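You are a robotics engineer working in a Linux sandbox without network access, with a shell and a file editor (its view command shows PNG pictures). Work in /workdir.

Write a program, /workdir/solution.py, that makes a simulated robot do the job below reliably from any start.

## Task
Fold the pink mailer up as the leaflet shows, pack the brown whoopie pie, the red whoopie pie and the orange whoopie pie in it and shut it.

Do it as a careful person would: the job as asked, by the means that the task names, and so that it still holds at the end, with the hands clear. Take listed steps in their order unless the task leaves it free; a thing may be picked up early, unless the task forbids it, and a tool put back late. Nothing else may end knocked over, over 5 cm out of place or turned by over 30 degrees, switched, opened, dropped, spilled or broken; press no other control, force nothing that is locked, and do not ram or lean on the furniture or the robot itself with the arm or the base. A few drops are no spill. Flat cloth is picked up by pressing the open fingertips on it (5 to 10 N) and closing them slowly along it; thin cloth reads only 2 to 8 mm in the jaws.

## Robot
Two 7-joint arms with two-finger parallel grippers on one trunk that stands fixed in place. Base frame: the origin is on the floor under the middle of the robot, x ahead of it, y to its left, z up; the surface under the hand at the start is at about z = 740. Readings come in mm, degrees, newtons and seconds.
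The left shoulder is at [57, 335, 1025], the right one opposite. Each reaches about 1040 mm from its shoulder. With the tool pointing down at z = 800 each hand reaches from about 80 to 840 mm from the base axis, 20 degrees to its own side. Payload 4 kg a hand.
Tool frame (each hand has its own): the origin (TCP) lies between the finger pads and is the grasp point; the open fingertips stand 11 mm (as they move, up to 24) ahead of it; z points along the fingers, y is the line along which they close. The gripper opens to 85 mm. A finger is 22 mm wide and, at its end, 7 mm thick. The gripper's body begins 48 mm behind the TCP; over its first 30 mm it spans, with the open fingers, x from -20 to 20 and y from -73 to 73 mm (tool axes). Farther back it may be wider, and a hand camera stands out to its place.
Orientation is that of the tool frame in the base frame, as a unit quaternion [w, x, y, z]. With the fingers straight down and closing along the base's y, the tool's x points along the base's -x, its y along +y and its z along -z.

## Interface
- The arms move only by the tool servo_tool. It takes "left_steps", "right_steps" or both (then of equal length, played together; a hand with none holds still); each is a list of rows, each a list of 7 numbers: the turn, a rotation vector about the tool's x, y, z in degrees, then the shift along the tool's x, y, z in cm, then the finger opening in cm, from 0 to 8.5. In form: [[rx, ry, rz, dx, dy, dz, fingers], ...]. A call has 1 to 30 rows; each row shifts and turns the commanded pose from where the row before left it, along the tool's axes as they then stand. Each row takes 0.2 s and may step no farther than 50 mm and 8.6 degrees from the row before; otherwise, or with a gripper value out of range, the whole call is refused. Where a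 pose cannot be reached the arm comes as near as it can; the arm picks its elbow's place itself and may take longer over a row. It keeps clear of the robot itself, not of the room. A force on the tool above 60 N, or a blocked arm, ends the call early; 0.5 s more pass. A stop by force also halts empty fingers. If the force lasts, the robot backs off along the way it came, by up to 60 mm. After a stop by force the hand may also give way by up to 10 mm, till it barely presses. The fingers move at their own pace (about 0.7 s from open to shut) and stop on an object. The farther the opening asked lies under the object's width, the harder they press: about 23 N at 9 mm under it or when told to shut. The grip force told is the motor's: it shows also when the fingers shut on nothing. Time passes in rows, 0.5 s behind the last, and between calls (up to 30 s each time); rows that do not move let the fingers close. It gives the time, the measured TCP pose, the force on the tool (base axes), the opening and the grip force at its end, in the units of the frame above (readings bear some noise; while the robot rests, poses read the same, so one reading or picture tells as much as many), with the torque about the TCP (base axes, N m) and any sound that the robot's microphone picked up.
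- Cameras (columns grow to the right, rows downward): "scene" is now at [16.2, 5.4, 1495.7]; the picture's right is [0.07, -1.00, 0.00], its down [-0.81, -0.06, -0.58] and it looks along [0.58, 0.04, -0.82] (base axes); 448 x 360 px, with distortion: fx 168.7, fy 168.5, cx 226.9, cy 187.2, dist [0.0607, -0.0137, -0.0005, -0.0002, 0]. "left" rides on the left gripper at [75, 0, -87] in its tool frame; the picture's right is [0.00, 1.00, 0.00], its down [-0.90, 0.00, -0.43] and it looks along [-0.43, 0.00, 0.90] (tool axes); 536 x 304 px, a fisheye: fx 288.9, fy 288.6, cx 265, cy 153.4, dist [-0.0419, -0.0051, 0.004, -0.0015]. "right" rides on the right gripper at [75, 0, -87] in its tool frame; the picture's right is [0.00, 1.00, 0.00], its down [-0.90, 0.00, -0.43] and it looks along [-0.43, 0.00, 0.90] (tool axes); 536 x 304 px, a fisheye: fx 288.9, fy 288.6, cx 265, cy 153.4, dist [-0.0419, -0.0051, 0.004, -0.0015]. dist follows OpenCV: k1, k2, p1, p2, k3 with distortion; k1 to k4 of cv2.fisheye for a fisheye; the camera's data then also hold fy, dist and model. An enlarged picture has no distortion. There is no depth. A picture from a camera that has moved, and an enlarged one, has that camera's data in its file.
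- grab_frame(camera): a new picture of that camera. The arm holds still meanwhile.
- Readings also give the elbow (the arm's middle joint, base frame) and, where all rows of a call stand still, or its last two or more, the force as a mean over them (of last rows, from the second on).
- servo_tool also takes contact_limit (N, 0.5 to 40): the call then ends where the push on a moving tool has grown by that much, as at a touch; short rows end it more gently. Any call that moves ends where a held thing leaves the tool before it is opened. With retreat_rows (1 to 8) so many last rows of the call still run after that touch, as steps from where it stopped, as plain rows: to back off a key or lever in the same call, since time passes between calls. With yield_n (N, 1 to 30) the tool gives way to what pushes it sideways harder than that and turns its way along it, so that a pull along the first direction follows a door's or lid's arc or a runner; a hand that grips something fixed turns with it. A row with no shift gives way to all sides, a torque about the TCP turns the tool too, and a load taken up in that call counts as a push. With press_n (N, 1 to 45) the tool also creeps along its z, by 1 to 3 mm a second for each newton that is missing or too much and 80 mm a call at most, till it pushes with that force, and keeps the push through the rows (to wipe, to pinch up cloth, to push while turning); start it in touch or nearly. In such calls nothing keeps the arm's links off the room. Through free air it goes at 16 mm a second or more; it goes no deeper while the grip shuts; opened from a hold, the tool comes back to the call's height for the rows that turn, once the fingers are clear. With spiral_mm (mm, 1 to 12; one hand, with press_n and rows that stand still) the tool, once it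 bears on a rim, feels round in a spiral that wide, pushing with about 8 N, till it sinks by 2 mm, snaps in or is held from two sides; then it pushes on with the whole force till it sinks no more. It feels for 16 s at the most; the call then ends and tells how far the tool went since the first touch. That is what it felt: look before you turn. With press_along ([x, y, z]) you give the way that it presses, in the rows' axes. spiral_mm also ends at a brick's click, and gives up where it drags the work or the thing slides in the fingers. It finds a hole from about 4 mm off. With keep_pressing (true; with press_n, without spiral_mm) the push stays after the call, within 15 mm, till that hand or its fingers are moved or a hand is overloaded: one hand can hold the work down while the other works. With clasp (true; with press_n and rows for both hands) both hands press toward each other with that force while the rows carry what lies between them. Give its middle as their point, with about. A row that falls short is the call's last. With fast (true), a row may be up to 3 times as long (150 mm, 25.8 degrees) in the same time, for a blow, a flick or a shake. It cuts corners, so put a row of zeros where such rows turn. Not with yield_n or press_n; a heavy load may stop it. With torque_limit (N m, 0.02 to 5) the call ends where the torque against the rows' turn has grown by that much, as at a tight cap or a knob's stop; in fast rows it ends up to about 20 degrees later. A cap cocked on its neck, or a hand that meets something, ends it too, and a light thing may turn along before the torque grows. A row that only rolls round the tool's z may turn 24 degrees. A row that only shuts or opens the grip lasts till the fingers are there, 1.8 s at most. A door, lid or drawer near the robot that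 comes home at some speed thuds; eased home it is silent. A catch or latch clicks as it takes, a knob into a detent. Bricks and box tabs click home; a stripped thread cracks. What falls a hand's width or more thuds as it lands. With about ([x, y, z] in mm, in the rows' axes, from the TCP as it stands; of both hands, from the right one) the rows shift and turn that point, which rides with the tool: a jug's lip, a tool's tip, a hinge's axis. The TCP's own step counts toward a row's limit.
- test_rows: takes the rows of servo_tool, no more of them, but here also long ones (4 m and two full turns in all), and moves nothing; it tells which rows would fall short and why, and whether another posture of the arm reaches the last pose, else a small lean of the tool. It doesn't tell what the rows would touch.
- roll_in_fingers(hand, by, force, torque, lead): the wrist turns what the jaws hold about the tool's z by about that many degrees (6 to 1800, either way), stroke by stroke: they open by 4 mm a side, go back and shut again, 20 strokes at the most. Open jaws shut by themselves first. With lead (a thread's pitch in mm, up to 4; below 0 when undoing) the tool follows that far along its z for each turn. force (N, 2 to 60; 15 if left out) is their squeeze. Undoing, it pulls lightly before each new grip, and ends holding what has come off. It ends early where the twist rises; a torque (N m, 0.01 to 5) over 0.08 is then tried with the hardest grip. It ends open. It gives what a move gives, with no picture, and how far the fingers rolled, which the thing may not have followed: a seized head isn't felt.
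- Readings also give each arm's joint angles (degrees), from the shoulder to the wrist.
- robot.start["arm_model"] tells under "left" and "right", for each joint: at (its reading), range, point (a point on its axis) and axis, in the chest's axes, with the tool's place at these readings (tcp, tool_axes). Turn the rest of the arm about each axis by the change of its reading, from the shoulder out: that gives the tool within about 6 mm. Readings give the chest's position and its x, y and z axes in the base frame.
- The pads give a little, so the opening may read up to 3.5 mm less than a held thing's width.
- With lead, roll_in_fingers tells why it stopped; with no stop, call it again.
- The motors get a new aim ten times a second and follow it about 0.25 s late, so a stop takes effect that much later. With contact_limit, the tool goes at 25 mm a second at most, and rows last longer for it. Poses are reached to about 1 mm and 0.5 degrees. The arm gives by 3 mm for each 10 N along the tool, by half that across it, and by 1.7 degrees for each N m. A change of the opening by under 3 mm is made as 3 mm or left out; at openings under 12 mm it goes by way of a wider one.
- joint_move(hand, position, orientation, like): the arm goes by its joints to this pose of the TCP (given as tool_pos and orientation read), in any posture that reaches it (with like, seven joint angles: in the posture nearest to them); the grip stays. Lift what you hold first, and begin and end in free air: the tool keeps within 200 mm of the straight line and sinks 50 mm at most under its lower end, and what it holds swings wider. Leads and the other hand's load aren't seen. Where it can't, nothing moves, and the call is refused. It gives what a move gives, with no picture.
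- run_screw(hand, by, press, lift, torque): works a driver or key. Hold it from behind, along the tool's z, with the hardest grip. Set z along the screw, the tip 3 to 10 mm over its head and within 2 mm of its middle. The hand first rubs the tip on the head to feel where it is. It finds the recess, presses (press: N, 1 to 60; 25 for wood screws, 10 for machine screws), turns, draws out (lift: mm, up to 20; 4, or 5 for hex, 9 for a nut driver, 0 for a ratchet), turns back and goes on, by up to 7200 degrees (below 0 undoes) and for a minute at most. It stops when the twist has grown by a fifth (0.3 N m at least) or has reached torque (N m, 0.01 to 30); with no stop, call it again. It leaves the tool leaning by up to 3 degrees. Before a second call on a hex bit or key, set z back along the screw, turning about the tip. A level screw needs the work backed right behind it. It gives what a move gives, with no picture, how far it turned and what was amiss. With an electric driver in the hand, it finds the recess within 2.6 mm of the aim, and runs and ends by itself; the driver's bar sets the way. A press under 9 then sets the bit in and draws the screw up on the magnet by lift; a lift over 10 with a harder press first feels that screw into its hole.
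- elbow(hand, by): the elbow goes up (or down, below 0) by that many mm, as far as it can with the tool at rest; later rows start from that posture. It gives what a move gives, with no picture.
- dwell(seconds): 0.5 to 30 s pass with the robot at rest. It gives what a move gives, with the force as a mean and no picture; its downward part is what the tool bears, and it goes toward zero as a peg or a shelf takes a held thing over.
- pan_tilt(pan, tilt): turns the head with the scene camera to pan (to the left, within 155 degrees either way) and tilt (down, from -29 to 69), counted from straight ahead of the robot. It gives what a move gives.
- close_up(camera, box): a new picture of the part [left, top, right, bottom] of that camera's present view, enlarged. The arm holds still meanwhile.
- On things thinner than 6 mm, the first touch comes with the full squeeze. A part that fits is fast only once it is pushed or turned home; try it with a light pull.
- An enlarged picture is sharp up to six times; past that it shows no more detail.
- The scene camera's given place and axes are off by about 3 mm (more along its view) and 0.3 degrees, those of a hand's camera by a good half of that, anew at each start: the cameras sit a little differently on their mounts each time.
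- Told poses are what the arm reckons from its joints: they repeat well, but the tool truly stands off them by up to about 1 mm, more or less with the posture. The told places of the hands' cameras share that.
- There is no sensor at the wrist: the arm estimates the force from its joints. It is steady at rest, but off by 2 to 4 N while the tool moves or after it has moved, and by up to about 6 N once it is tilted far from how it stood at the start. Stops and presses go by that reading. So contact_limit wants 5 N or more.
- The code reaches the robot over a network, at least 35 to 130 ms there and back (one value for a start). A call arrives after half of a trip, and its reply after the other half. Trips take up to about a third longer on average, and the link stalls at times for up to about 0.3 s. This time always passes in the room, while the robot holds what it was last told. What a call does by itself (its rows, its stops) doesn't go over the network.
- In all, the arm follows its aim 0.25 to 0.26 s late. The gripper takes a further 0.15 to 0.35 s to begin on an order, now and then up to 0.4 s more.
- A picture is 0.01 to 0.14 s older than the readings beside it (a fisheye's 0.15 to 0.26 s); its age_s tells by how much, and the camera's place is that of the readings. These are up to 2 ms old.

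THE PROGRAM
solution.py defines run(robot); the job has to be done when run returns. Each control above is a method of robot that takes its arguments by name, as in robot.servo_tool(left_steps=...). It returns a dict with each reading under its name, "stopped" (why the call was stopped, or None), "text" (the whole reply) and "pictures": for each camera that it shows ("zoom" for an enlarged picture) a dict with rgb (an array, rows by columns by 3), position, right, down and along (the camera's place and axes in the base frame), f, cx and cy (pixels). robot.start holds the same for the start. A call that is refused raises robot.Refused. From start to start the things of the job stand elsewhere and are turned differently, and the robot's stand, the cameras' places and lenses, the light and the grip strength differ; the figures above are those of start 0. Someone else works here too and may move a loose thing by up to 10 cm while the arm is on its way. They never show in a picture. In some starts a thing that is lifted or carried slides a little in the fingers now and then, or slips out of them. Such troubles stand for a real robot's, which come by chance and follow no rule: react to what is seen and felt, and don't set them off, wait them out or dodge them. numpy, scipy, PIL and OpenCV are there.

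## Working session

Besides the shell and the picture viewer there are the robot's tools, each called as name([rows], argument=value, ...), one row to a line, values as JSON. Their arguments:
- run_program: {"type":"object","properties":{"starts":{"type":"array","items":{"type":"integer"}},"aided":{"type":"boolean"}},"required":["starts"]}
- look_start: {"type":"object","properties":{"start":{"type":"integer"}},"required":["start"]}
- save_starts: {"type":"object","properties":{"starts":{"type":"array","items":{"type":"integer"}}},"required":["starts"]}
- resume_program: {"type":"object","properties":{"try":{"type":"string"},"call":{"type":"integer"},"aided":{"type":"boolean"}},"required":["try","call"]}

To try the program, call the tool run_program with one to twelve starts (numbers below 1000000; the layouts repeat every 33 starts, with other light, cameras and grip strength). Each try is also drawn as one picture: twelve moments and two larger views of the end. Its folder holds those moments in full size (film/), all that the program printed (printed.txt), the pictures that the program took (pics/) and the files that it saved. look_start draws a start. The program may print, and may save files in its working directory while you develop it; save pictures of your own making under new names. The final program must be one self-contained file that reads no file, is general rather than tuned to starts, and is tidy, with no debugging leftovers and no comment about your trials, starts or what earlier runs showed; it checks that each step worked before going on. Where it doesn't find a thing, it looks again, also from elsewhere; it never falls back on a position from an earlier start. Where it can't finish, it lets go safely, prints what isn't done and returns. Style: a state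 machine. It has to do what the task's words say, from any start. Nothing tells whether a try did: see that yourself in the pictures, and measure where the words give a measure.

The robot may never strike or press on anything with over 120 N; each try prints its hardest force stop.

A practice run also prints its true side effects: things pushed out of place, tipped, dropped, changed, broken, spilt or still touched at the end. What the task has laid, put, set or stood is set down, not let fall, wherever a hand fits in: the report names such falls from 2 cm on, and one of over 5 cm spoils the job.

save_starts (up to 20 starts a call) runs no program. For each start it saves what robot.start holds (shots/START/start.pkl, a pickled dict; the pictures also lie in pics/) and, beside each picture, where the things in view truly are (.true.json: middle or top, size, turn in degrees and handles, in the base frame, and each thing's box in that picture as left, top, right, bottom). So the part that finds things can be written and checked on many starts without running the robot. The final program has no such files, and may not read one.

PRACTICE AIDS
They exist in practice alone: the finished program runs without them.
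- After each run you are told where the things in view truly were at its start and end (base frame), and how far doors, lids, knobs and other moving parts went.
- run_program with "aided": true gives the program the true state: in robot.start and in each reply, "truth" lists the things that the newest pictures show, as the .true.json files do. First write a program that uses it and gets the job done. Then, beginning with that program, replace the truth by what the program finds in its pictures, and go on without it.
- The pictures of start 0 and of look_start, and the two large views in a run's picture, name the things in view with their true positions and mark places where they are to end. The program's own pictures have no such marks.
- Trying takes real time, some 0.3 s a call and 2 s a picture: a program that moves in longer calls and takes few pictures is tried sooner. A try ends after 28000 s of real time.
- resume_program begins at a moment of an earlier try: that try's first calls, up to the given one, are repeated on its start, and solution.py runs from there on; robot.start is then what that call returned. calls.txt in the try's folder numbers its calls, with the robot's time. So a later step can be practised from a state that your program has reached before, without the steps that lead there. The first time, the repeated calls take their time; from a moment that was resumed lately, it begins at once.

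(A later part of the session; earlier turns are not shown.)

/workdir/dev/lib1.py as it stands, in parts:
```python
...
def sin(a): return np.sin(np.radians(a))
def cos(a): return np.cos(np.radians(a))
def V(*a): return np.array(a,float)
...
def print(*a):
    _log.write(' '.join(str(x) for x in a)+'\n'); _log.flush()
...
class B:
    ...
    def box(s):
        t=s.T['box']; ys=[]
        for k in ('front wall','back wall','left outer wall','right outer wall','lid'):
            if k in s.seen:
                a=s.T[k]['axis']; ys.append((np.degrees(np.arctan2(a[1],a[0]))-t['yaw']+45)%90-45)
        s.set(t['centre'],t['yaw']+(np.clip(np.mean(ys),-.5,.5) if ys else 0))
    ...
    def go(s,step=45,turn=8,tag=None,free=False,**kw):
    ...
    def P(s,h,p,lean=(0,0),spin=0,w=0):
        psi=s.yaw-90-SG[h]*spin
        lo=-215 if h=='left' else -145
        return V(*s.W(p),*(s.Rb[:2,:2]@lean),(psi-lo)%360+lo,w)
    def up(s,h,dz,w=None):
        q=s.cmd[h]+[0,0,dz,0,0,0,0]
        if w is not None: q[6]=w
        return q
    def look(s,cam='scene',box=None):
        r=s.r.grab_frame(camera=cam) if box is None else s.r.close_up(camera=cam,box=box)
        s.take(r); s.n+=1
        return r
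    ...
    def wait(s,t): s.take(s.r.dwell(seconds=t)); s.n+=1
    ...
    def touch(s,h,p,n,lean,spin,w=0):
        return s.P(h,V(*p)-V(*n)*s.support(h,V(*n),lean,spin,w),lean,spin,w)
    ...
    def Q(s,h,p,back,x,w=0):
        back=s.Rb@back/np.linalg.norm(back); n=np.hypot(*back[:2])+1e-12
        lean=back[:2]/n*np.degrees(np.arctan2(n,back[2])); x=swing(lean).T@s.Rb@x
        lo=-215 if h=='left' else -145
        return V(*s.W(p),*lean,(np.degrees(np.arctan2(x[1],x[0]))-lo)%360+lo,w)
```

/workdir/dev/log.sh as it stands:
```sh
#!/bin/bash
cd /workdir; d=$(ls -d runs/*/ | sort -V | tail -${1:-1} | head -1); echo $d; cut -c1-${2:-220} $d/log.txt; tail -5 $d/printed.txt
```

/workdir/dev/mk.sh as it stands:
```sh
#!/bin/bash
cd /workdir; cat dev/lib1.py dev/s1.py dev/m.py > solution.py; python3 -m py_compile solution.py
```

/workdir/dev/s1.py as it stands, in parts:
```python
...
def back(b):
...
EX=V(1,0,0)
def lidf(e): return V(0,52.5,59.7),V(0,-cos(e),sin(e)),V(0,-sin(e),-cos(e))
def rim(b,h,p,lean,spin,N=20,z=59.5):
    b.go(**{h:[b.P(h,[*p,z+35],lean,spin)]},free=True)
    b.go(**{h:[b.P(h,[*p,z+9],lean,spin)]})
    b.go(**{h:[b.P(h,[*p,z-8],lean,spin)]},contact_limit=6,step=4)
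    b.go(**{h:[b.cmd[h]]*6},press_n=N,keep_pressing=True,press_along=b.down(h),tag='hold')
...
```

View /workdir/view/a.png

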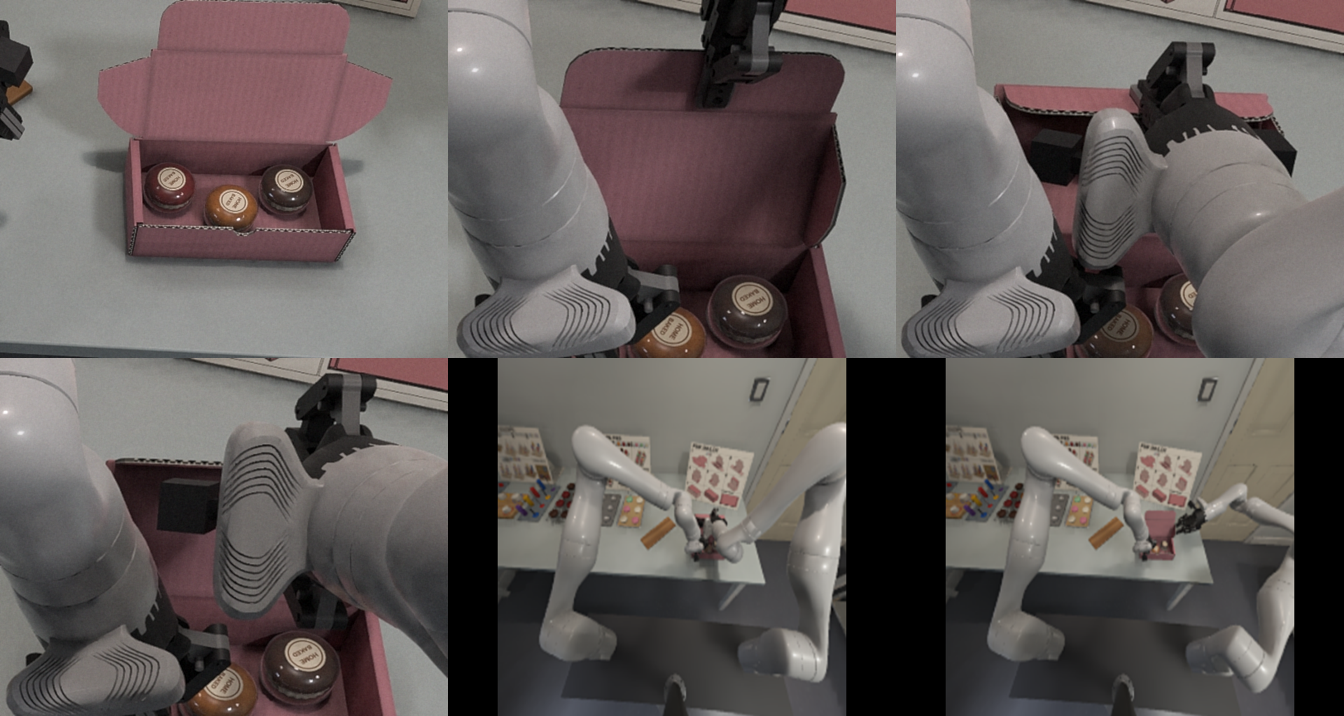

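```bash
cd /workdir
cat >> dev/s1.py <<'E'
def curl(b,X=25,e=111,f0=62):
    see=lambda t:b.see(t,(0,60,110),150)
    o,d,n=lidf(e); c=o+X*EX+99.3*d; ax=lidf(100); u,m=ax[1],ax[2]
    def at(f,r,w):
        _,t,k=lidf(e-f); return b.Q(R,c+r*t-1.5*k-w/2*m,u,-EX,w)
    def dn(s,w,ee=100):
        o,d,n=lidf(ee); return b.Q(R,o+X*EX+(99.3-s)*d+(w/2-2)*n,d,-EX,w)
    b.go(right=[at(f0-25,70,46)],free=True); b.go(right=[at(f0-15,42,46)],step=15)
    b.go(right=[at(f,42,46) for f in range(f0,101,10)],step=5,tag='90'); see('90')
    b.go(right=[dn(15,44),dn(38,34)],step=5,tag='in'); see('in')
    b.go(right=[dn(38,w) for w in (28,22,16,12,12,12)],tag='12'); see('12')
    b.go(right=[dn(38,w) for w in (6,6,6,6,6,6)],tag='6'); see('6'); b.wait(5)
def corner(b,X,e,f,su,sl):
    o,d,n=lidf(e); _,t,k=lidf(e-f); c=o+X*EX+99.3*d
    U=c-su*d-1.5*n; D=c+sl*t-1.5*k; y=U-D; w=np.linalg.norm(y)
    return b.Q(R,(U+D)/2,np.cross(EX,y/w),-EX,w),U
def shut(b,X=25):
    see=lambda t:b.see(t,(0,0,80),150)
    b.go(left=[b.up(L,40),b.P(L,[-200,-50,150],(-20,-5),0)],free=True)
    b.go(right=[corner(b,X,e,175,38,38)[0] for e in range(95,49,-5)],turn=5,tag='50'); see('50')
    b.go(right=[corner(b,X,e,f,s,s)[0] for e,f,s in ((45,165,36),(40,152,33),(35,140,30))],step=4,tag='35'); see('35')
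    b.go(right=[corner(b,X,e,f,s,s)[0] for e,f,s in ((30,128,27),(24,120,25))],step=4,tag='24'); see('24')
    def top(e,l,w):
        U=corner(b,X,e,120,25,25)[1]; return b.P(R,U-w/2*V(0,cos(l),sin(l)),(0,-l),90,w)
    b.go(right=[top(23,25,38),top(22,5,50)],turn=4,tag='turn'); see('turn')
    for e in (12,6,3,0,-2,-4): b.go(right=[top(e,5,50)],step=4,tag='e%d'%e); see('press')
    b.go(right=[b.up(R,60)],step=10,free=True); see('off'); b.wait(10); see('later')
E
cat > dev/m.py <<'E'
def main(b):
    b.look(); b.box()
    b.go(right=[b.up(R,40)],free=True)
    curl(b); shut(b)
E
dev/mk.sh
```

```text
(no output)
```

resume_program(try="047_start17", call=310, aided=true)

```text
start 17: the program ran to its end; ended at 632 s after 39 calls; force stops 1, the hardest at 60 N; side effects: none; picture: runs/048_start17/film.png
truly, at the start (base frame, mm): pink mailer middle [457.0, -144.0, 741.0], turned -88.0 degrees; brown whoopie pie middle [658.0, 90.0, 766.0], turned 121.0 degrees; pink mailer inside top [461.0, -144.0, 743.0], turned -88.0 degrees; red whoopie pie middle [599.0, 150.0, 766.0], turned 135.0 degrees; orange whoopie pie middle [540.0, 209.0, 766.0], turned 149.0 degrees; berry cream round middle [670.0, 328.0, 750.0], turned 90.0 degrees; pink mailer right outer wall middle [461.0, -277.0, 741.0], turned to -0.0 degrees (shut 90.0, open 0.0); pink mailer right back ear middle [539.0, -265.0, 741.0], turned to 0.0 degrees (shut 90.0, open 0.0); pink mailer right wall top middle [461.0, -309.0, 741.0], turned to -0.0 degrees (shut 90.0, open 0.0); serving board middle [599.0, 150.0, 745.0], turned 135.0 degrees; vanilla cream round middle [671.0, 412.0, 750.0], turned 90.0 degrees; pink mailer back wall middle [538.0, -142.0, 741.0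], turned to -0.0 degrees (shut 90.0, open 0.0); pink mailer right inner wall middle [462.0, -341.0, 741.0], turned to -0.0 degrees (shut 90.0, open 0.0); pink mailer right front ear middle [381.0, -269.0, 741.0], turned to -0.0 degrees (shut 90.0, open 0.0); pink mailer right lid wing middle [620.0, -253.0, 741.0], turned to 0.0 degrees (shut 90.0, open 0.0); pink mailer front wall middle [377.0, -147.0, 741.0], turned to 0.0 degrees (shut 90.0, open 0.0)
truly, at the end (base frame, mm): pink mailer middle [472.0, -180.0, 741.0], turned -91.0 degrees; brown whoopie pie middle [493.0, -247.0, 759.0], turned 122.0 degrees; pink mailer inside top [476.0, -180.0, 743.0], turned -91.0 degrees; red whoopie pie middle [491.0, -113.0, 759.0], turned 129.0 degrees; orange whoopie pie middle [466.0, -181.0, 759.0], turned 146.0 degrees; pink mailer tuck flap middle [448.0, -180.0, 860.0], turned to 103.8 degrees (shut 90.0, open 0.0); pink mailer lid middle [493.0, -181.0, 840.0], turned to 34.9 degrees (shut 90.0, open 0.0); pink mailer right lid wing middle [474.0, -271.0, 828.0], turned to 93.0 degrees (shut 90.0, open 0.0); pink mailer right wall top middle [470.0, -280.0, 799.0], turned to 92.1 degrees (shut 90.0, open 0.0); pink mailer front wall middle [421.0, -179.0, 770.0], turned to 90.8 degrees (shut 90.0, open 0.0); pink mailer back wall middle [523.0, -181.0, 771.0], turned to 91.1 degrees (shut 90.0, open 0.0); pink mailer left lid wing middle [478.0, -90.0, 828.0], turned to 93.7 degrees (shut 90.0, open 0.0); pink mailer right inner wall middle [470.0, -276.0, 771.0], turned to 87.1 degrees (shut 90.0, open 0.0); pink mailer right outer wall middle [470.0, -284.0, 771.0], turned to 89.5 degrees (shut 90.0, open 0.0); pink mailer left wall top middle [474.0, -80.0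, 800.0], turned to 86.5 degrees (shut 90.0, open 0.0); pink mailer left inner wall middle [474.0, -84.0, 772.0], turned to 92.8 degrees (shut 90.0, open 0.0)
truly, parts that move: pink mailer right outer wall turns from 90 (shut) to 0 (open) degrees: -0 at the start, -0 to 89.6 on the way, 89.5 at the end; pink mailer right back ear turns from 90 (shut) to 0 (open) degrees: 0 at the start, 0 to 0 on the way, 0 at the end; pink mailer right wall top turns from 90 (shut) to 0 (open) degrees: -0 at the start, -0 to 94.3 on the way, 92.1 at the end; pink mailer back wall turns from 90 (shut) to 0 (open) degrees: -0 at the start, -0 to 91.4 on the way, 91.1 at the end; pink mailer right inner wall turns from 90 (shut) to 0 (open) degrees: -0 at the start, -0 to 87.1 on the way, 87.1 at the end; pink mailer right front ear turns from 90 (shut) to 0 (open) degrees: -0 at the start, -0 to 89.4 on the way, 89.4 at the end; pink mailer right lid wing turns from 90 (shut) to 0 (open) degrees: 0 at the start, 0 to 157 on the way, 93 at the end; pink mailer front wall turns from 90 (shut) to 0 (open) degrees: 0 at the start, 0 to 91.3 on the way, 90.8 at the end
```

```bash
cd /workdir; dev/log.sh 1 170
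```

```text
runs/048_start17/
5 90 r t584 tip [ 25.1  71.5 163.7] err [0.  0.2 0.2] F [-1.  -0.5  3.5] w 46.0 0.8 q7 50.8 
7     90 box [509.0, -181.0, 741.0] -91.0 0 B=91 F=90 Li=93 Lw=94 Lo=90 Lt=86 Lid=-17 Ri=87 Rw=93 Rt=92 Tuck=86
8 in r t588 tip [ 25.9  48.4 122.9] err [0.7 0.1 0.2] F [ 0.4 -0.8  3. ] w 34.5 1.7 q7 47.4 
9     in box [509.0, -181.0, 741.0] -91.0 0 B=91 F=90 Li=93 Lw=94 Lo=90 Lt=86 Lid=-12 Ri=87 Rw=93 Rt=92 Tuck=140
   TEXT ['stopped in row 6 (right hand): the held thing left the tool; the commanded pose is now the measured one']
10 12 r t589 tip [ 26.1  59.1 119.6] err [ 0.8 -0.1 -1.2] F [ 1.6 -1.   0.9] w 11.3 3.6 q7 48.5 stopped in row 6 (right hand):
11     12 box [509.0, -181.0, 741.0] -91.0 0 B=91 F=90 Li=93 Lw=94 Lo=90 Lt=86 Lid=-12 Ri=87 Rw=93 Rt=92 Tuck=168
12 6 r t591 tip [ 25.   62.3 120.2] err [ 0.   0.1 -0. ] F [0.3 0.  0.5] w 8.1 7.9 q7 49.1 
13     6 box [512.0, -181.0, 742.0] -90.0 0 B=90 F=90 Li=93 Lw=94 Lo=90 Lt=86 Lid=-11 Ri=87 Rw=93 Rt=92 Tuck=172
16 50 r t602 tip [ 25.   11.4 106.3] err [ 0.  -0.3  0.7] F [0.5 1.7 3.7] w 8.5 7.8 q7 -41.2 
17     50 box [509.0, -181.0, 741.0] -91.0 0 B=91 F=90 Li=93 Lw=94 Lt=86 Lid=36 Ri=87 Rw=93 Ro=90 Rt=92 Tuck=172
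18 35 r t605 tip [ 24.  -12.2  95.4] err [-0.9  0.7  1.3] F [-0.8  2.2  4.7] w 24.8 2.8 q7 -42.7 
19     35 box [500.0, -180.0, 741.0] -91.0 0 B=91 F=90 Li=93 Lw=94 Lt=86 Lid=44 Ri=87 Rw=93 Ro=90 Rt=92 Tuck=147
20 24 r t607 tip [ 24.  -24.9  84.7] err [-1.   0.9  1.3] F [-0.5  1.3  4. ] w 29.2 3.4 q7 -49.7 
21     24 box [496.0, -180.0, 741.0] -91.0 0 B=91 F=90 Li=93 Lw=94 Lt=86 Lid=56 Ri=87 Rw=93 Ro=90 Rt=92 Tuck=138
22 turn r t610 tip [ 24.6 -40.8  88.4] err [-0.3 -0.1  1.4] F [0.8 1.6 3.8] w 51.5 0.6 q7 24.9 
23     turn box [492.0, -181.0, 741.0] -91.0 0 B=91 F=90 Li=93 Lw=94 Lt=86 Lid=56 Ri=87 Rw=93 Ro=90 Rt=92 Tuck=104
24 e12 r t612 tip [ 24.3 -39.9  83.9] err [-0.6  4.2  9.1] F [ 3.2  3.4 19.1] w 51.5 6.8 q7 22.5 
25     press box [492.0, -181.0, 741.0] -91.0 0 B=91 F=89 Lw=94 Lt=86 Lid=59 Rfe=89 Ri=87 Rw=93 Ro=90 Rt=92 Tuck=102
26 e6 r t614 tip [ 24.4 -38.2  82.7] err [-0.6  7.1 14.9] F [ 3.3  5.9 28. ] w 54.5 12.4 q7 21.2 
27     press box [492.0, -180.0, 741.0] -91.0 0 B=91 F=88 Lw=94 Lt=86 Lid=59 Rfe=89 Ri=87 Rw=93 Ro=90 Rt=92 Tuck=102
28 e3 r t615 tip [ 24.3 -37.9  82.2] err [-0.6  7.8 18.1] F [ 4.   5.4 35.3] w 55.7 16.7 q7 21.1 
29     press box [492.0, -180.0, 741.0] -91.0 0 B=91 F=88 Lw=94 Lt=86 Lid=59 Rfe=89 Ri=87 Rw=93 Ro=90 Rt=92 Tuck=102
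30 e0 r t616 tip [ 24.3 -36.7  81.9] err [-0.7  9.1 21.4] F [ 6.5  4.5 42. ] w 56.8 24.2 q7 20.7 
31     press box [492.0, -180.0, 741.0] -91.0 0 B=91 F=90 Li=93 Lw=94 Lt=86 Lid=59 Ri=87 Rw=93 Ro=90 Rt=92 Tuck=104
32 e-2 r t617 tip [ 24.2 -36.4  81.8] err [-0.8  9.5 23.8] F [ 6.2  5.1 47.2] w 57.3 23.4 q7 21.1 
33     press box [492.0, -180.0, 741.0] -91.0 0 B=91 F=90 Li=93 Lw=94 Lt=86 Lid=59 Ri=87 Rw=93 Ro=90 Rt=92 Tuck=104
34 e-4 r t619 tip [ 22.4 -40.2  72.2] err [-2.5  6.7 12.2] F [ 0.2  7.9 24.3] w 74.8 18.9 q7 21.1 
35     press box [482.0, -179.0, 741.0] -91.0 0 B=91 F=91 Li=93 Lw=94 Lt=86 Lid=58 Ri=87 Rw=93 Ro=90 Rt=92 Tuck=107
   TEXT ['stopped in row 6 (right hand): the held thing left the tool; the commanded pose is now the measured one']
37     off box [472.0, -180.0, 741.0] -91.0 0 B=91 F=91 Li=93 Lw=94 Lt=86 Lid=35 Ri=87 Rw=93 Ro=90 Rt=92 Tuck=104
39     later box [472.0, -180.0, 741.0] -91.0 0 B=91 F=91 Li=93 Lw=94 Lt=86 Lid=35 Ri=87 Rw=93 Ro=90 Rt=92 Tuck=104
```

```bash
cd /workdir
cat >> dev/s1.py <<'E'
def lidf(e): return V(0,51,59.7),V(0,-cos(e),sin(e)),V(0,-sin(e),-cos(e))
def shut2(b,X=25):
    see=lambda t:b.see(t,(0,0,80),150)
    def top(e,u,gap=0):
        o,d,n=lidf(e); return b.touch(L,o-62*EX+u*d-(1.5+gap)*n,n,(-30,0),90)
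    def guard(e,f,s,w,back=0,el=50):
        o,d,n=lidf(e); _,t,k=lidf(e-f); _,u,m=lidf(el)
        return b.Q(R,o+X*EX+99.3*d+s*t-1.5*k-w/2*m+back*u,u,-EX,w)
    b.go(left=[top(53,85,25)+[0,0,30,0,0,0,0]],free=True); b.go(left=[top(53,85,8)])
    b.go(left=[top(48,85),top(45,85)],right=[guard(48,168,37,14),guard(45,160,36,26)],step=3,tag='45'); see('45')
    way=((40,150,34,36),(34,140,31,40),(28,130,28,40))
    b.go(left=[top(e,85-(45-e)*.3) for e,*_ in way],right=[guard(*w) for w in way],step=4,tag='28'); see('28')
    b.go(left=[top(21,78)],right=[guard(21,125,25,40)],step=4,tag='21'); see('21')
    b.go(right=[guard(21,125,25,40,70)],step=12,free=True); see('away')
    for e in (12,6,3,0,-2,-4): b.go(left=[top(e,77)],step=3,tag='e%d'%e); see('press')
    b.go(left=[b.up(L,60)],step=10,free=True); see('off'); b.wait(10); see('later')
E
cat > dev/m.py <<'E'
def main(b):
    b.look(); b.box(); print(b.c,b.yaw); b.cmd[R][6]=6
    shut2(b)
E
dev/mk.sh; sed -n 325,328p runs/048_start17/calls.txt
```

```text
325 598.5 s servo_tool
326 601.7 s servo_tool
327 601.9 s close_up
328 604.8 s servo_tool
```

resume_program(try="048_start17", call=327, aided=true)

```text
start 17: the program ran to its end; ended at 635 s after 28 calls; force stops 0; side effects: pie box lid is still touched; picture: runs/049_start17/film.png
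truly, at the start (base frame, mm): pink mailer middle [457.0, -144.0, 741.0], turned -88.0 degrees; brown whoopie pie middle [658.0, 90.0, 766.0], turned 121.0 degrees; pink mailer inside top [461.0, -144.0, 743.0], turned -88.0 degrees; red whoopie pie middle [599.0, 150.0, 766.0], turned 135.0 degrees; orange whoopie pie middle [540.0, 209.0, 766.0], turned 149.0 degrees; berry cream round middle [670.0, 328.0, 750.0], turned 90.0 degrees; pink mailer right outer wall middle [461.0, -277.0, 741.0], turned to -0.0 degrees (shut 90.0, open 0.0); pink mailer right back ear middle [539.0, -265.0, 741.0], turned to 0.0 degrees (shut 90.0, open 0.0); pink mailer right wall top middle [461.0, -309.0, 741.0], turned to -0.0 degrees (shut 90.0, open 0.0); serving board middle [599.0, 150.0, 745.0], turned 135.0 degrees; vanilla cream round middle [671.0, 412.0, 750.0], turned 90.0 degrees; pink mailer back wall middle [538.0, -142.0, 741.0], turned to -0.0 degrees (shut 90.0, open 0.0); pink mailer right inner wall middle [462.0, -341.0, 741.0], turned to -0.0 degrees (shut 90.0, open 0.0); pink mailer right front ear middle [381.0, -269.0, 741.0], turned to -0.0 degrees (shut 90.0, open 0.0); pink mailer right lid wing middle [620.0, -253.0, 741.0], turned to 0.0 degrees (shut 90.0, open 0.0); pink mailer front wall middle [377.0, -147.0, 741.0], turned to 0.0 degrees (shut 90.0, open 0.0)
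truly, at the end (base frame, mm): pink mailer middle [511.0, -179.0, 741.0], turned -84.0 degrees; brown whoopie pie middle [536.0, -237.0, 759.0], turned 128.0 degrees; pink mailer inside top [515.0, -179.0, 743.0], turned -84.0 degrees; red whoopie pie middle [520.0, -113.0, 759.0], turned 135.0 degrees; orange whoopie pie middle [502.0, -179.0, 759.0], turned 153.0 degrees; pink mailer left lid wing middle [499.0, -87.0, 812.0], turned to 89.0 degrees (shut 90.0, open 0.0); pink mailer tuck flap middle [472.0, -183.0, 835.0], turned to 103.7 degrees (shut 90.0, open 0.0); pink mailer left wall top middle [501.0, -79.0, 800.0], turned to 86.5 degrees (shut 90.0, open 0.0); pink mailer lid middle [521.0, -178.0, 829.0], turned to 52.3 degrees (shut 90.0, open 0.0); pink mailer left inner wall middle [501.0, -83.0, 772.0], turned to 92.8 degrees (shut 90.0, open 0.0); pink mailer left front ear middle [472.0, -82.0, 769.0], turned to 89.4 degrees (shut 90.0, open 0.0); pink mailer left outer wall middle [501.0, -76.0, 771.0], turned to 89.5 degrees (shut 90.0, open 0.0); pink mailer front wall middle [460.0, -184.0, 770.0], turned to 89.5 degrees (shut 90.0, open 0.0); pink mailer right lid wing middle [518.0, -270.0, 812.0], turned to 93.0 degrees (shut 90.0, open 0.0); pink mailer right wall top middle [522.0, -279.0, 799.0], turned to 92.1 degrees (shut 90.0, open 0.0); pink mailer back wall middle [562.0, -174.0, 771.0], turned to 91.2 degrees (shut 90.0, open 0.0)
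truly, parts that move: pink mailer right outer wall turns from 90 (shut) to 0 (open) degrees: -0 at the start, -0 to 89.5 on the way, 89.5 at the end; pink mailer right back ear turns from 90 (shut) to 0 (open) degrees: 0 at the start, 0 to 0 on the way, 0 at the end; pink mailer right wall top turns from 90 (shut) to 0 (open) degrees: -0 at the start, -0 to 92.2 on the way, 92.1 at the end; pink mailer back wall turns from 90 (shut) to 0 (open) degrees: -0 at the start, -0 to 91.3 on the way, 91.2 at the end; pink mailer right inner wall turns from 90 (shut) to 0 (open) degrees: -0 at the start, -0 to 87.1 on the way, 87.1 at the end; pink mailer right front ear turns from 90 (shut) to 0 (open) degrees: -0 at the start, -0 to 89.4 on the way, 89.4 at the end; pink mailer right lid wing turns from 90 (shut) to 0 (open) degrees: 0 at the start, 0 to 93 on the way, 93 at the end; pink mailer front wall turns from 90 (shut) to 0 (open) degrees: 0 at the start, 0 to 89.8 on the way, 89.5 at the end
```

```bash
cd /workdir; dev/log.sh 1 170
```

```text
runs/049_start17/
[ 509. -181.  740.] -91.1457628381751
4 45 l t608 tip [-63.3  -0.8 129. ] err [-1.3  0.9  1.9] F [1.6 3.1 4.8] w 0.0 21.9 q7 45.6 
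4 45 r t608 tip [ 25.3   4.5 104.4] err [ 0.3 -0.1 -0.7] F [-0.3 -1.5 -0.6] w 26.9 1.2 q7 -48.3 
6     45 box [511.0, -179.0, 742.0] -85.0 0 B=91 F=90 Li=93 Lw=94 Lt=86 Lid=38 Rfe=89 Ri=87 Rw=93 Rt=92 Tuck=146
7 28 l t611 tip [-62.3 -14.9 107.1] err [-0.3  0.1  1.6] F [1.7 1.3 6.1] w 0.0 21.2 q7 44.9 
7 28 r t611 tip [ 25.  -16.5  90.9] err [ 0.   0.6 -0.7] F [ 1.1  0.7 -0.4] w 41.2 0.3 q7 -54.5 
8     28 box [511.0, -179.0, 741.0] -84.0 0 F=90 Lfe=89 Li=93 Lw=94 Lo=90 Lt=86 Lid=56 Rfe=89 Rw=93 Rt=92 Tuck=119
9 21 l t612 tip [-62.2 -18.6  98.3] err [-0.2 -0.1  2.3] F [1.8 1.3 6.1] w 0.0 21.7 q7 44.7 
9 21 r t612 tip [ 25.  -21.8  83.5] err [ 0.   0.  -0.1] F [0.4 0.  0.8] w 40.7 0.3 q7 -56.7 
10     21 box [511.0, -179.0, 741.0] -84.0 0 F=90 Lfe=89 Li=93 Lw=94 Lo=90 Lt=86 Lid=63 Rfe=89 Rw=93 Rt=92 Tuck=114
12     away box [511.0, -179.0, 741.0] -84.0 0 B=91 F=90 Lfe=89 Li=93 Lw=94 Lo=90 Lt=86 Lid=64 Rw=93 Rt=92 Tuck=106
13 e12 l t616 tip [-62.5 -22.7  84.4] err [-0.5 -0.2  0.6] F [1.3 0.7 7.2] w 0.0 21.8 q7 44.5 
14     press box [511.0, -179.0, 741.0] -84.0 0 B=91 F=90 Lfe=89 Li=93 Lw=90 Lo=90 Lt=86 Lid=74 Rw=93 Rt=92 Tuck=103
15 e6 l t618 tip [-62.6 -24.4  75.8] err [-0.6  0.3  0.4] F [1.5 0.2 4.9] w 0.0 22.1 q7 44.5 
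16     press box [511.0, -179.0, 741.0] -84.0 0 B=91 F=90 Lfe=89 Li=93 Lw=89 Lo=90 Lt=86 Lid=81 Rw=93 Rt=92 Tuck=103
17 e3 l t619 tip [-62.6 -25.   71.3] err [-0.6  0.4  0.2] F [1.1 0.5 3.9] w 0.0 21.6 q7 44.4 
18     press box [511.0, -179.0, 741.0] -84.0 0 B=91 F=90 Lfe=89 Li=93 Lw=89 Lo=90 Lt=86 Lid=85 Rw=93 Rt=92 Tuck=103
19 e0 l t620 tip [-62.5 -25.2  67.8] err [-0.5  0.7  1.1] F [2.  2.2 5.9] w 0.0 16.6 q7 44.4 
20     press box [511.0, -179.0, 741.0] -84.0 0 B=91 F=90 Lfe=89 Li=93 Lw=89 Lo=90 Lt=86 Lid=88 Rfe=89 Rt=92 Tuck=103
21 e-2 l t621 tip [-62.8 -25.3  64.9] err [-0.8  0.8  0.7] F [2.3 1.3 4.5] w 0.0 16.8 q7 44.5 
22     press box [511.0, -179.0, 741.0] -84.0 0 B=91 F=89 Lfe=89 Li=93 Lw=89 Lo=90 Lt=86 Lid=90 Rfe=89 Rt=92 Tuck=103
23 e-4 l t622 tip [-62.8 -25.6  62.9] err [-0.8  0.6  1.2] F [0.9 2.2 5.9] w 0.0 17.4 q7 44.4 
24     press box [511.0, -179.0, 741.0] -84.0 0 B=91 F=89 Lfe=89 Li=93 Lw=89 Lo=90 Lt=86 Lid=92 Rfe=89 Rt=92 Tuck=103
26     off box [511.0, -179.0, 741.0] -84.0 0 B=91 F=89 Lfe=89 Li=93 Lw=89 Lo=90 Lt=86 Lid=52 Rw=93 Rt=92 Tuck=104
28     later box [511.0, -179.0, 741.0] -84.0 0 B=91 F=90 Lfe=89 Li=93 Lw=89 Lo=90 Lt=86 Lid=52 Rw=93 Rt=92 Tuck=104
```

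```bash
cd /workdir
cat >> dev/s1.py <<'E'
def preset(b,X=10):
    see=lambda t:b.see(t,(0,0,80),150)
    def top(e,u,gap=0):
        o,d,n=lidf(e); l=(0,np.interp(e,(60,110),(0,32))); return b.touch(R,o+X*EX+u*d-(1.5+gap)*n,n,l,180)
    b.go(right=[top(111,85,25)+[0,0,70,0,0,0,0]],free=True); b.go(right=[top(111,85,15)])
    b.go(right=[top(e,np.interp(e,(50,110),(66,85))) for e in range(110,49,-10)],step=7,tag='50'); see('50')
    b.go(left=[b.up(L,8)],step=4); b.go(left=[b.up(L,10)+[0,80,0,0,0,0,0]],free=True); see('let')
    b.go(right=[top(e,64) for e in range(40,9,-10)],step=6,tag='10'); see('10'); b.wait(7)
    b.go(right=[top(e,64) for e in range(20,51,10)],step=8); b.go(right=[b.up(R,30)],free=True); see('rest'); b.box()
def tuck(b,e0=41,f0=62):
    see=lambda t:b.see(t,(0,0,80),150)
    def at(e,f,gap=0,s=27):
        o,d,_=lidf(e); _,t,k=lidf(e-f); return b.touch(L,o+99.3*d+s*t-(1.5+gap)*k,k,(0,-25),0)
    st=lambda y,z:b.P(R,[0,y,z],(0,12),180,85)
    b.go(right=[st(85,110)],left=[at(e0,f0,50)],free=True); b.go(right=[st(72,50)],left=[at(e0,f0,10)]); b.go(right=[st(62,50)],step=4,tag='stop')
    b.go(left=[at(e0+(35-e0)*k,f0+(108-f0)*k) for k in np.linspace(0,1,6)],step=5,tag='108'); see('108')
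    b.go(left=[at(30,112),at(20,110)],step=5,tag='in'); see('in')
    b.go(left=[at(20,110,25)],step=5,free=True); see('let')
    def top(e,u,gap=0):
        o,d,n=lidf(e); return b.touch(L,o+u*d-(1.5+gap)*n,n,(-10,-5),0)
    b.go(left=[b.up(L,60),top(22,85,15)],right=[st(85,50),st(100,130)],free=True)
    for e in (10,3,0,-2): b.go(left=[top(e,85)],step=4,tag='e%d'%e); see('press')
    b.wait(6)
    b.go(left=[b.up(L,20)],step=4,free=True); b.go(left=[b.up(L,60)+[0,150,0,0,0,0,0]]); see('off'); b.wait(20); see('later')
E
cat > dev/m.py <<'E'
def main(b):
    b.look(); b.box(); print(b.c,b.yaw)
    b.go(right=[b.up(R,30),b.P(R,[60,110,260],(0,10),180)],left=[b.up(L,30)],free=True)
    rim(b,L,(-56,-51.5),(-55,0),90,N=25,z=68); b.see(); b.box()
    preset(b); tuck(b)
E
dev/mk.sh
```

```text
(no output)
```

resume_program(try="047_start17", call=310, aided=true)

```text
start 17: the program ran to its end; ended at 592 s after 9 calls; force stops 0; side effects: pie box front is still touched; picture: runs/050_start17/film.png
truly, at the start (base frame, mm): pink mailer middle [457.0, -144.0, 741.0], turned -88.0 degrees; brown whoopie pie middle [658.0, 90.0, 766.0], turned 121.0 degrees; pink mailer inside top [461.0, -144.0, 743.0], turned -88.0 degrees; red whoopie pie middle [599.0, 150.0, 766.0], turned 135.0 degrees; orange whoopie pie middle [540.0, 209.0, 766.0], turned 149.0 degrees; berry cream round middle [670.0, 328.0, 750.0], turned 90.0 degrees; pink mailer right outer wall middle [461.0, -277.0, 741.0], turned to -0.0 degrees (shut 90.0, open 0.0); pink mailer right back ear middle [539.0, -265.0, 741.0], turned to 0.0 degrees (shut 90.0, open 0.0); pink mailer right wall top middle [461.0, -309.0, 741.0], turned to -0.0 degrees (shut 90.0, open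 0.0); serving board middle [599.0, 150.0, 745.0], turned 135.0 degrees; vanilla cream round middle [671.0, 412.0, 750.0], turned 90.0 degrees; pink mailer back wall middle [538.0, -142.0, 741.0], turned to -0.0 degrees (shut 90.0, open 0.0); pink mailer right inner wall middle [462.0, -341.0, 741.0], turned to -0.0 degrees (shut 90.0, open 0.0); pink mailer right front ear middle [381.0, -269.0, 741.0], turned to -0.0 degrees (shut 90.0, open 0.0); pink mailer right lid wing middle [620.0, -253.0, 741.0], turned to 0.0 degrees (shut 90.0, open 0.0); pink mailer front wall middle [377.0, -147.0, 741.0], turned to 0.0 degrees (shut 90.0, open 0.0)
truly, at the end (base frame, mm): pink mailer middle [509.0, -181.0, 741.0], turned -91.0 degrees; brown whoopie pie middle [528.0, -242.0, 760.0], turned 122.0 degrees; pink mailer inside top [513.0, -181.0, 743.0], turned -91.0 degrees; red whoopie pie middle [526.0, -117.0, 759.0], turned 130.0 degrees; orange whoopie pie middle [502.0, -181.0, 759.0], turned 147.0 degrees; pink mailer left wall top middle [510.0, -81.0, 800.0], turned to 86.5 degrees (shut 90.0, open 0.0); pink mailer left inner wall middle [510.0, -85.0, 772.0], turned to 92.7 degrees (shut 90.0, open 0.0); pink mailer left outer wall middle [511.0, -78.0, 771.0], turned to 89.5 degrees (shut 90.0, open 0.0); pink mailer front wall middle [458.0, -180.0, 770.0], turned to 91.3 degrees (shut 90.0, open 0.0); pink mailer left lid wing middle [556.0, -91.0, 854.0], turned to 93.8 degrees (shut 90.0, open 0.0); pink mailer tuck flap middle [571.0, -182.0, 913.0], turned to 61.2 degrees (shut 90.0, open 0.0); pink mailer back wall middle [560.0, -182.0, 771.0], turned to 90.7 degrees (shut 90.0, open 0.0); pink mailer lid middle [575.0, -182.0, 847.0], turned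 to -17.9 degrees (shut 90.0, open 0.0); pink mailer right lid wing middle [553.0, -273.0, 854.0], turned to 93.0 degrees (shut 90.0, open 0.0); pink mailer right wall top middle [508.0, -281.0, 799.0], turned to 92.2 degrees (shut 90.0, open 0.0); pink mailer right inner wall middle [508.0, -277.0, 771.0], turned to 87.0 degrees (shut 90.0, open 0.0)
truly, parts that move: pink mailer right outer wall turns from 90 (shut) to 0 (open) degrees: -0 at the start, -0 to -0 on the way, -0 at the end; pink mailer right back ear turns from 90 (shut) to 0 (open) degrees: 0 at the start, 0 to 0 on the way, 0 at the end; pink mailer right wall top turns from 90 (shut) to 0 (open) degrees: -0 at the start, -0 to 92.2 on the way, 92.2 at the end; pink mailer back wall turns from 90 (shut) to 0 (open) degrees: -0 at the start, -0 to 90.8 on the way, 90.7 at the end; pink mailer right inner wall turns from 90 (shut) to 0 (open) degrees: -0 at the start, -0 to 87 on the way, 87 at the end; pink mailer right front ear turns from 90 (shut) to 0 (open) degrees: -0 at the start, -0 to 89.5 on the way, 89.5 at the end; pink mailer right lid wing turns from 90 (shut) to 0 (open) degrees: 0 at the start, 0 to 93 on the way, 93 at the end; pink mailer front wall turns from 90 (shut) to 0 (open) degrees: 0 at the start, 0 to 91.3 on the way, 91.3 at the end
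```

```bash
cd /workdir; dev/log.sh 1 170
```

```text
runs/050_start17/
[ 509. -181.  740.] -90.57293869768347
6 hold l t590 tip [-56.3 -50.4  67.7] err [-0.2  1.  -1. ] F [-3.6 -2.2 25.2] w 0.0 16.8 q7 57.0 
8      box [509.0, -181.0, 741.0] -91.0 0 B=91 F=91 Li=93 Lw=94 Lo=90 Lt=86 Lid=-18 Rfe=90 Ri=87 Rt=92 Tuck=61
   TEXT ['right hand out of reach, approached as far as the arm can: row 2 (row 2: joint 6 at its end (1 is at the shoulder); short by 27.0 mm and 7.0 degrees)']
[-12.0, 72.8, -60.9, 106.6, 25.1, 3.4, 57.0] [5.3, 60.1, -22.3, 20.7, 14.9, 117.5, -15.2]
ABORT
```

```bash
cd /workdir; sed -i 's/l=(0,np.interp(e,(60,110),(0,32)))/l=(0,0)/; s/top(111,85,25)+\[0,0,70,0,0,0,0\]\],free=True); b.go(right=\[top(111,85,15)\])/top(111,88,22)+[0,0,50,0,0,0,0]],free=True); b.go(right=[top(111,88,20)])/' dev/s1.py; sed -i 's/b.P(R,\[60,110,260\],(0,10),180)/b.P(R,[60,110,220],(0,0),180)/' dev/m.py; dev/mk.sh
```

```text
(no output)
```

resume_program(try="047_start17", call=310, aided=true)

```text
start 17: the program ran to its end; ended at 666 s after 45 calls; force stops 0; side effects: none; picture: runs/051_start17/film.png
truly, at the start (base frame, mm): pink mailer middle [457.0, -144.0, 741.0], turned -88.0 degrees; brown whoopie pie middle [658.0, 90.0, 766.0], turned 121.0 degrees; pink mailer inside top [461.0, -144.0, 743.0], turned -88.0 degrees; red whoopie pie middle [599.0, 150.0, 766.0], turned 135.0 degrees; orange whoopie pie middle [540.0, 209.0, 766.0], turned 149.0 degrees; berry cream round middle [670.0, 328.0, 750.0], turned 90.0 degrees; pink mailer right outer wall middle [461.0, -277.0, 741.0], turned to -0.0 degrees (shut 90.0, open 0.0); pink mailer right back ear middle [539.0, -265.0, 741.0], turned to 0.0 degrees (shut 90.0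, open 0.0); pink mailer right wall top middle [461.0, -309.0, 741.0], turned to -0.0 degrees (shut 90.0, open 0.0); serving board middle [599.0, 150.0, 745.0], turned 135.0 degrees; vanilla cream round middle [671.0, 412.0, 750.0], turned 90.0 degrees; pink mailer back wall middle [538.0, -142.0, 741.0], turned to -0.0 degrees (shut 90.0, open 0.0); pink mailer right inner wall middle [462.0, -341.0, 741.0], turned to -0.0 degrees (shut 90.0, open 0.0); pink mailer right front ear middle [381.0, -269.0, 741.0], turned to -0.0 degrees (shut 90.0, open 0.0); pink mailer right lid wing middle [620.0, -253.0, 741.0], turned to 0.0 degrees (shut 90.0, open 0.0); pink mailer front wall middle [377.0, -147.0, 741.0], turned to 0.0 degrees (shut 90.0, open 0.0)
truly, at the end (base frame, mm): pink mailer middle [447.0, -153.0, 741.0], turned -111.0 degrees; brown whoopie pie middle [446.0, -218.0, 759.0], turned 103.0 degrees; pink mailer inside top [451.0, -155.0, 743.0], turned -111.0 degrees; red whoopie pie middle [488.0, -98.0, 759.0], turned 109.0 degrees; orange whoopie pie middle [442.0, -151.0, 759.0], turned 128.0 degrees; pink mailer lid middle [485.0, -168.0, 848.0], turned to 12.8 degrees (shut 90.0, open 0.0); pink mailer tuck flap middle [452.0, -155.0, 904.0], turned to 61.3 degrees (shut 90.0, open 0.0); pink mailer back wall middle [495.0, -172.0, 771.0], turned to 89.9 degrees (shut 90.0, open 0.0); pink mailer left lid wing middle [499.0, -76.0, 844.0], turned to 93.7 degrees (shut 90.0, open 0.0); pink mailer right lid wing middle [433.0, -245.0, 844.0], turned to 92.9 degrees (shut 90.0, open 0.0); pink mailer left wall top middle [484.0, -60.0, 800.0], turned to 86.5 degrees (shut 90.0, open 0.0); pink mailer left front ear middle [457.0, -50.0, 769.0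], turned to 89.4 degrees (shut 90.0, open 0.0); pink mailer left outer wall middle [485.0, -57.0, 771.0], turned to 89.5 degrees (shut 90.0, open 0.0); pink mailer right wall top middle [411.0, -247.0, 799.0], turned to 92.1 degrees (shut 90.0, open 0.0); pink mailer left inner wall middle [482.0, -63.0, 772.0], turned to 92.8 degrees (shut 90.0, open 0.0); pink mailer right inner wall middle [412.0, -243.0, 771.0], turned to 87.2 degrees (shut 90.0, open 0.0)
truly, parts that move: pink mailer right outer wall turns from 90 (shut) to 0 (open) degrees: -0 at the start, -0 to 89.5 on the way, 89.5 at the end; pink mailer right back ear turns from 90 (shut) to 0 (open) degrees: 0 at the start, 0 to 0 on the way, 0 at the end; pink mailer right wall top turns from 90 (shut) to 0 (open) degrees: -0 at the start, -0 to 92.2 on the way, 92.1 at the end; pink mailer back wall turns from 90 (shut) to 0 (open) degrees: -0 at the start, -0 to 91.3 on the way, 89.9 at the end; pink mailer right inner wall turns from 90 (shut) to 0 (open) degrees: -0 at the start, -0 to 87.2 on the way, 87.2 at the end; pink mailer right front ear turns from 90 (shut) to 0 (open) degrees: -0 at the start, -0 to 89.5 on the way, 89.4 at the end; pink mailer right lid wing turns from 90 (shut) to 0 (open) degrees: 0 at the start, 0 to 93 on the way, 92.9 at the end; pink mailer front wall turns from 90 (shut) to 0 (open) degrees: 0 at the start, 0 to 91.3 on the way, 90.6 at the end
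```

```bash
cd /workdir; dev/log.sh 1 170
```

```text
runs/051_start17/
[ 509. -181.  740.] -90.57293869768347
6 hold l t590 tip [-55.8 -50.1  67.4] err [ 0.2  1.2 -1.3] F [-3.8 -2.8 25.2] w 0.0 16.6 q7 56.9 
8      box [509.0, -181.0, 741.0] -91.0 0 B=91 F=91 Li=93 Lw=94 Lo=90 Lt=86 Lid=-18 Rfe=90 Rw=93 Rt=92 Tuck=61
11 50 r t597 tip [ 10.3  17.  118.2] err [0.3 0.7 1.5] F [-1.1  1.5  3.2] w 0.0 16.6 q7 -43.6 
12     50 box [509.0, -182.0, 741.0] -91.0 0 B=91 F=91 Lfe=90 Li=93 Lw=103 Lo=90 Lt=86 Lid=37 Rw=93 Rt=92 Tuck=61
15     let box [486.0, -164.0, 741.0] -102.0 0 B=91 Lfe=89 Li=93 Lw=94 Lo=90 Lt=87 Lid=17 Ri=87 Rw=93 Rt=92 Tuck=61
16 10 r t602 tip [ 10.1 -11.1  73.9] err [ 0.1  0.3 -0.3] F [0.3 1.5 1.1] w 0.0 22.4 q7 -47.9 
17     10 box [448.0, -154.0, 741.0] -111.0 0 B=91 Lfe=90 Li=93 Lw=94 Lo=90 Lt=87 Lid=14 Ri=87 Rw=93 Rt=92 Tuck=61
21     rest box [448.0, -154.0, 741.0] -111.0 0 B=91 F=91 Li=93 Lw=94 Lo=90 Lt=87 Lid=14 Ri=87 Rw=93 Rt=92 Tuck=61
24 stop r t620 tip [-0.6 62.1 50.5] err [-0.6  0.1  0.5] F [-0.2  1.6 -0.2] w 85.1 0.0 q7 -56.9 
25 108 l t623 tip [ -0.1 -47.6  93.1] err [-0.1 -0.2 -0.6] F [ 1.9 -1.1  3.4] w 0.0 21.6 q7 88.2 
26     108 box [447.0, -153.0, 741.0] -111.0 0 B=91 F=91 Li=93 Lw=94 Lo=90 Lt=87 Lid=14 Ri=87 Rw=93 Rt=92 Tuck=61
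27 in l t624 tip [  0.3 -53.3  66.3] err [ 0.2  0.4 -0.4] F [1.4 1.4 2.4] w 0.0 21.6 q7 82.9 
28     in box [447.0, -153.0, 741.0] -111.0 0 B=91 F=91 Li=93 Lw=94 Lt=87 Lid=14 Rfe=89 Ri=87 Rw=93 Rt=92 Tuck=61
30     let box [447.0, -153.0, 741.0] -111.0 0 B=91 F=91 Li=93 Lw=94 Lo=90 Lt=87 Lid=14 Ri=87 Rw=93 Rt=92 Tuck=61
32 e10 l t631 tip [ -0.7 -31.5  79.9] err [-0.7  0.2  0. ] F [1.2 1.2 1.7] w 0.0 21.9 q7 118.8 
33     press box [447.0, -153.0, 741.0] -111.0 0 B=90 F=91 Lfe=89 Li=93 Lw=94 Lo=90 Lt=86 Lid=8 Rw=93 Rt=92 Tuck=60
34 e3 l t632 tip [ -0.6 -33.6  68.2] err [-0.6  0.  -0.1] F [1.7 0.9 4. ] w 0.0 22.2 q7 117.9 
35     press box [447.0, -153.0, 741.0] -111.0 0 B=90 F=91 Lfe=89 Li=93 Lw=94 Lo=90 Lt=86 Lid=9 Rw=93 Rt=92 Tuck=65
36 e0 l t633 tip [ -0.1 -34.2  63.2] err [-0.1 -0.2 -0.1] F [1.6 0.5 3.3] w 0.0 21.8 q7 117.7 
37     press box [447.0, -153.0, 741.0] -111.0 0 B=90 F=91 Lfe=89 Li=93 Lw=94 Lt=86 Lid=12 Rfe=89 Rw=93 Rt=92 Tuck=65
38 e-2 l t634 tip [  0.1 -33.4  60.2] err [0.  0.6 0.2] F [0.2 0.2 3.5] w 0.0 21.3 q7 117.5 
39     press box [447.0, -153.0, 741.0] -111.0 0 B=90 F=91 Lfe=89 Li=93 Lw=94 Lt=86 Lid=13 Rfe=89 Rw=93 Rt=92 Tuck=68
43     off box [447.0, -153.0, 741.0] -111.0 0 B=90 Lfe=89 Li=93 Lw=94 Lo=90 Lt=86 Lid=13 Ri=87 Rw=93 Rt=92 Tuck=61
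45     later box [447.0, -153.0, 741.0] -111.0 0 B=90 Lfe=89 Li=93 Lw=94 Lo=90 Lt=86 Lid=13 Ri=87 Rw=93 Rt=92 Tuck=61
```

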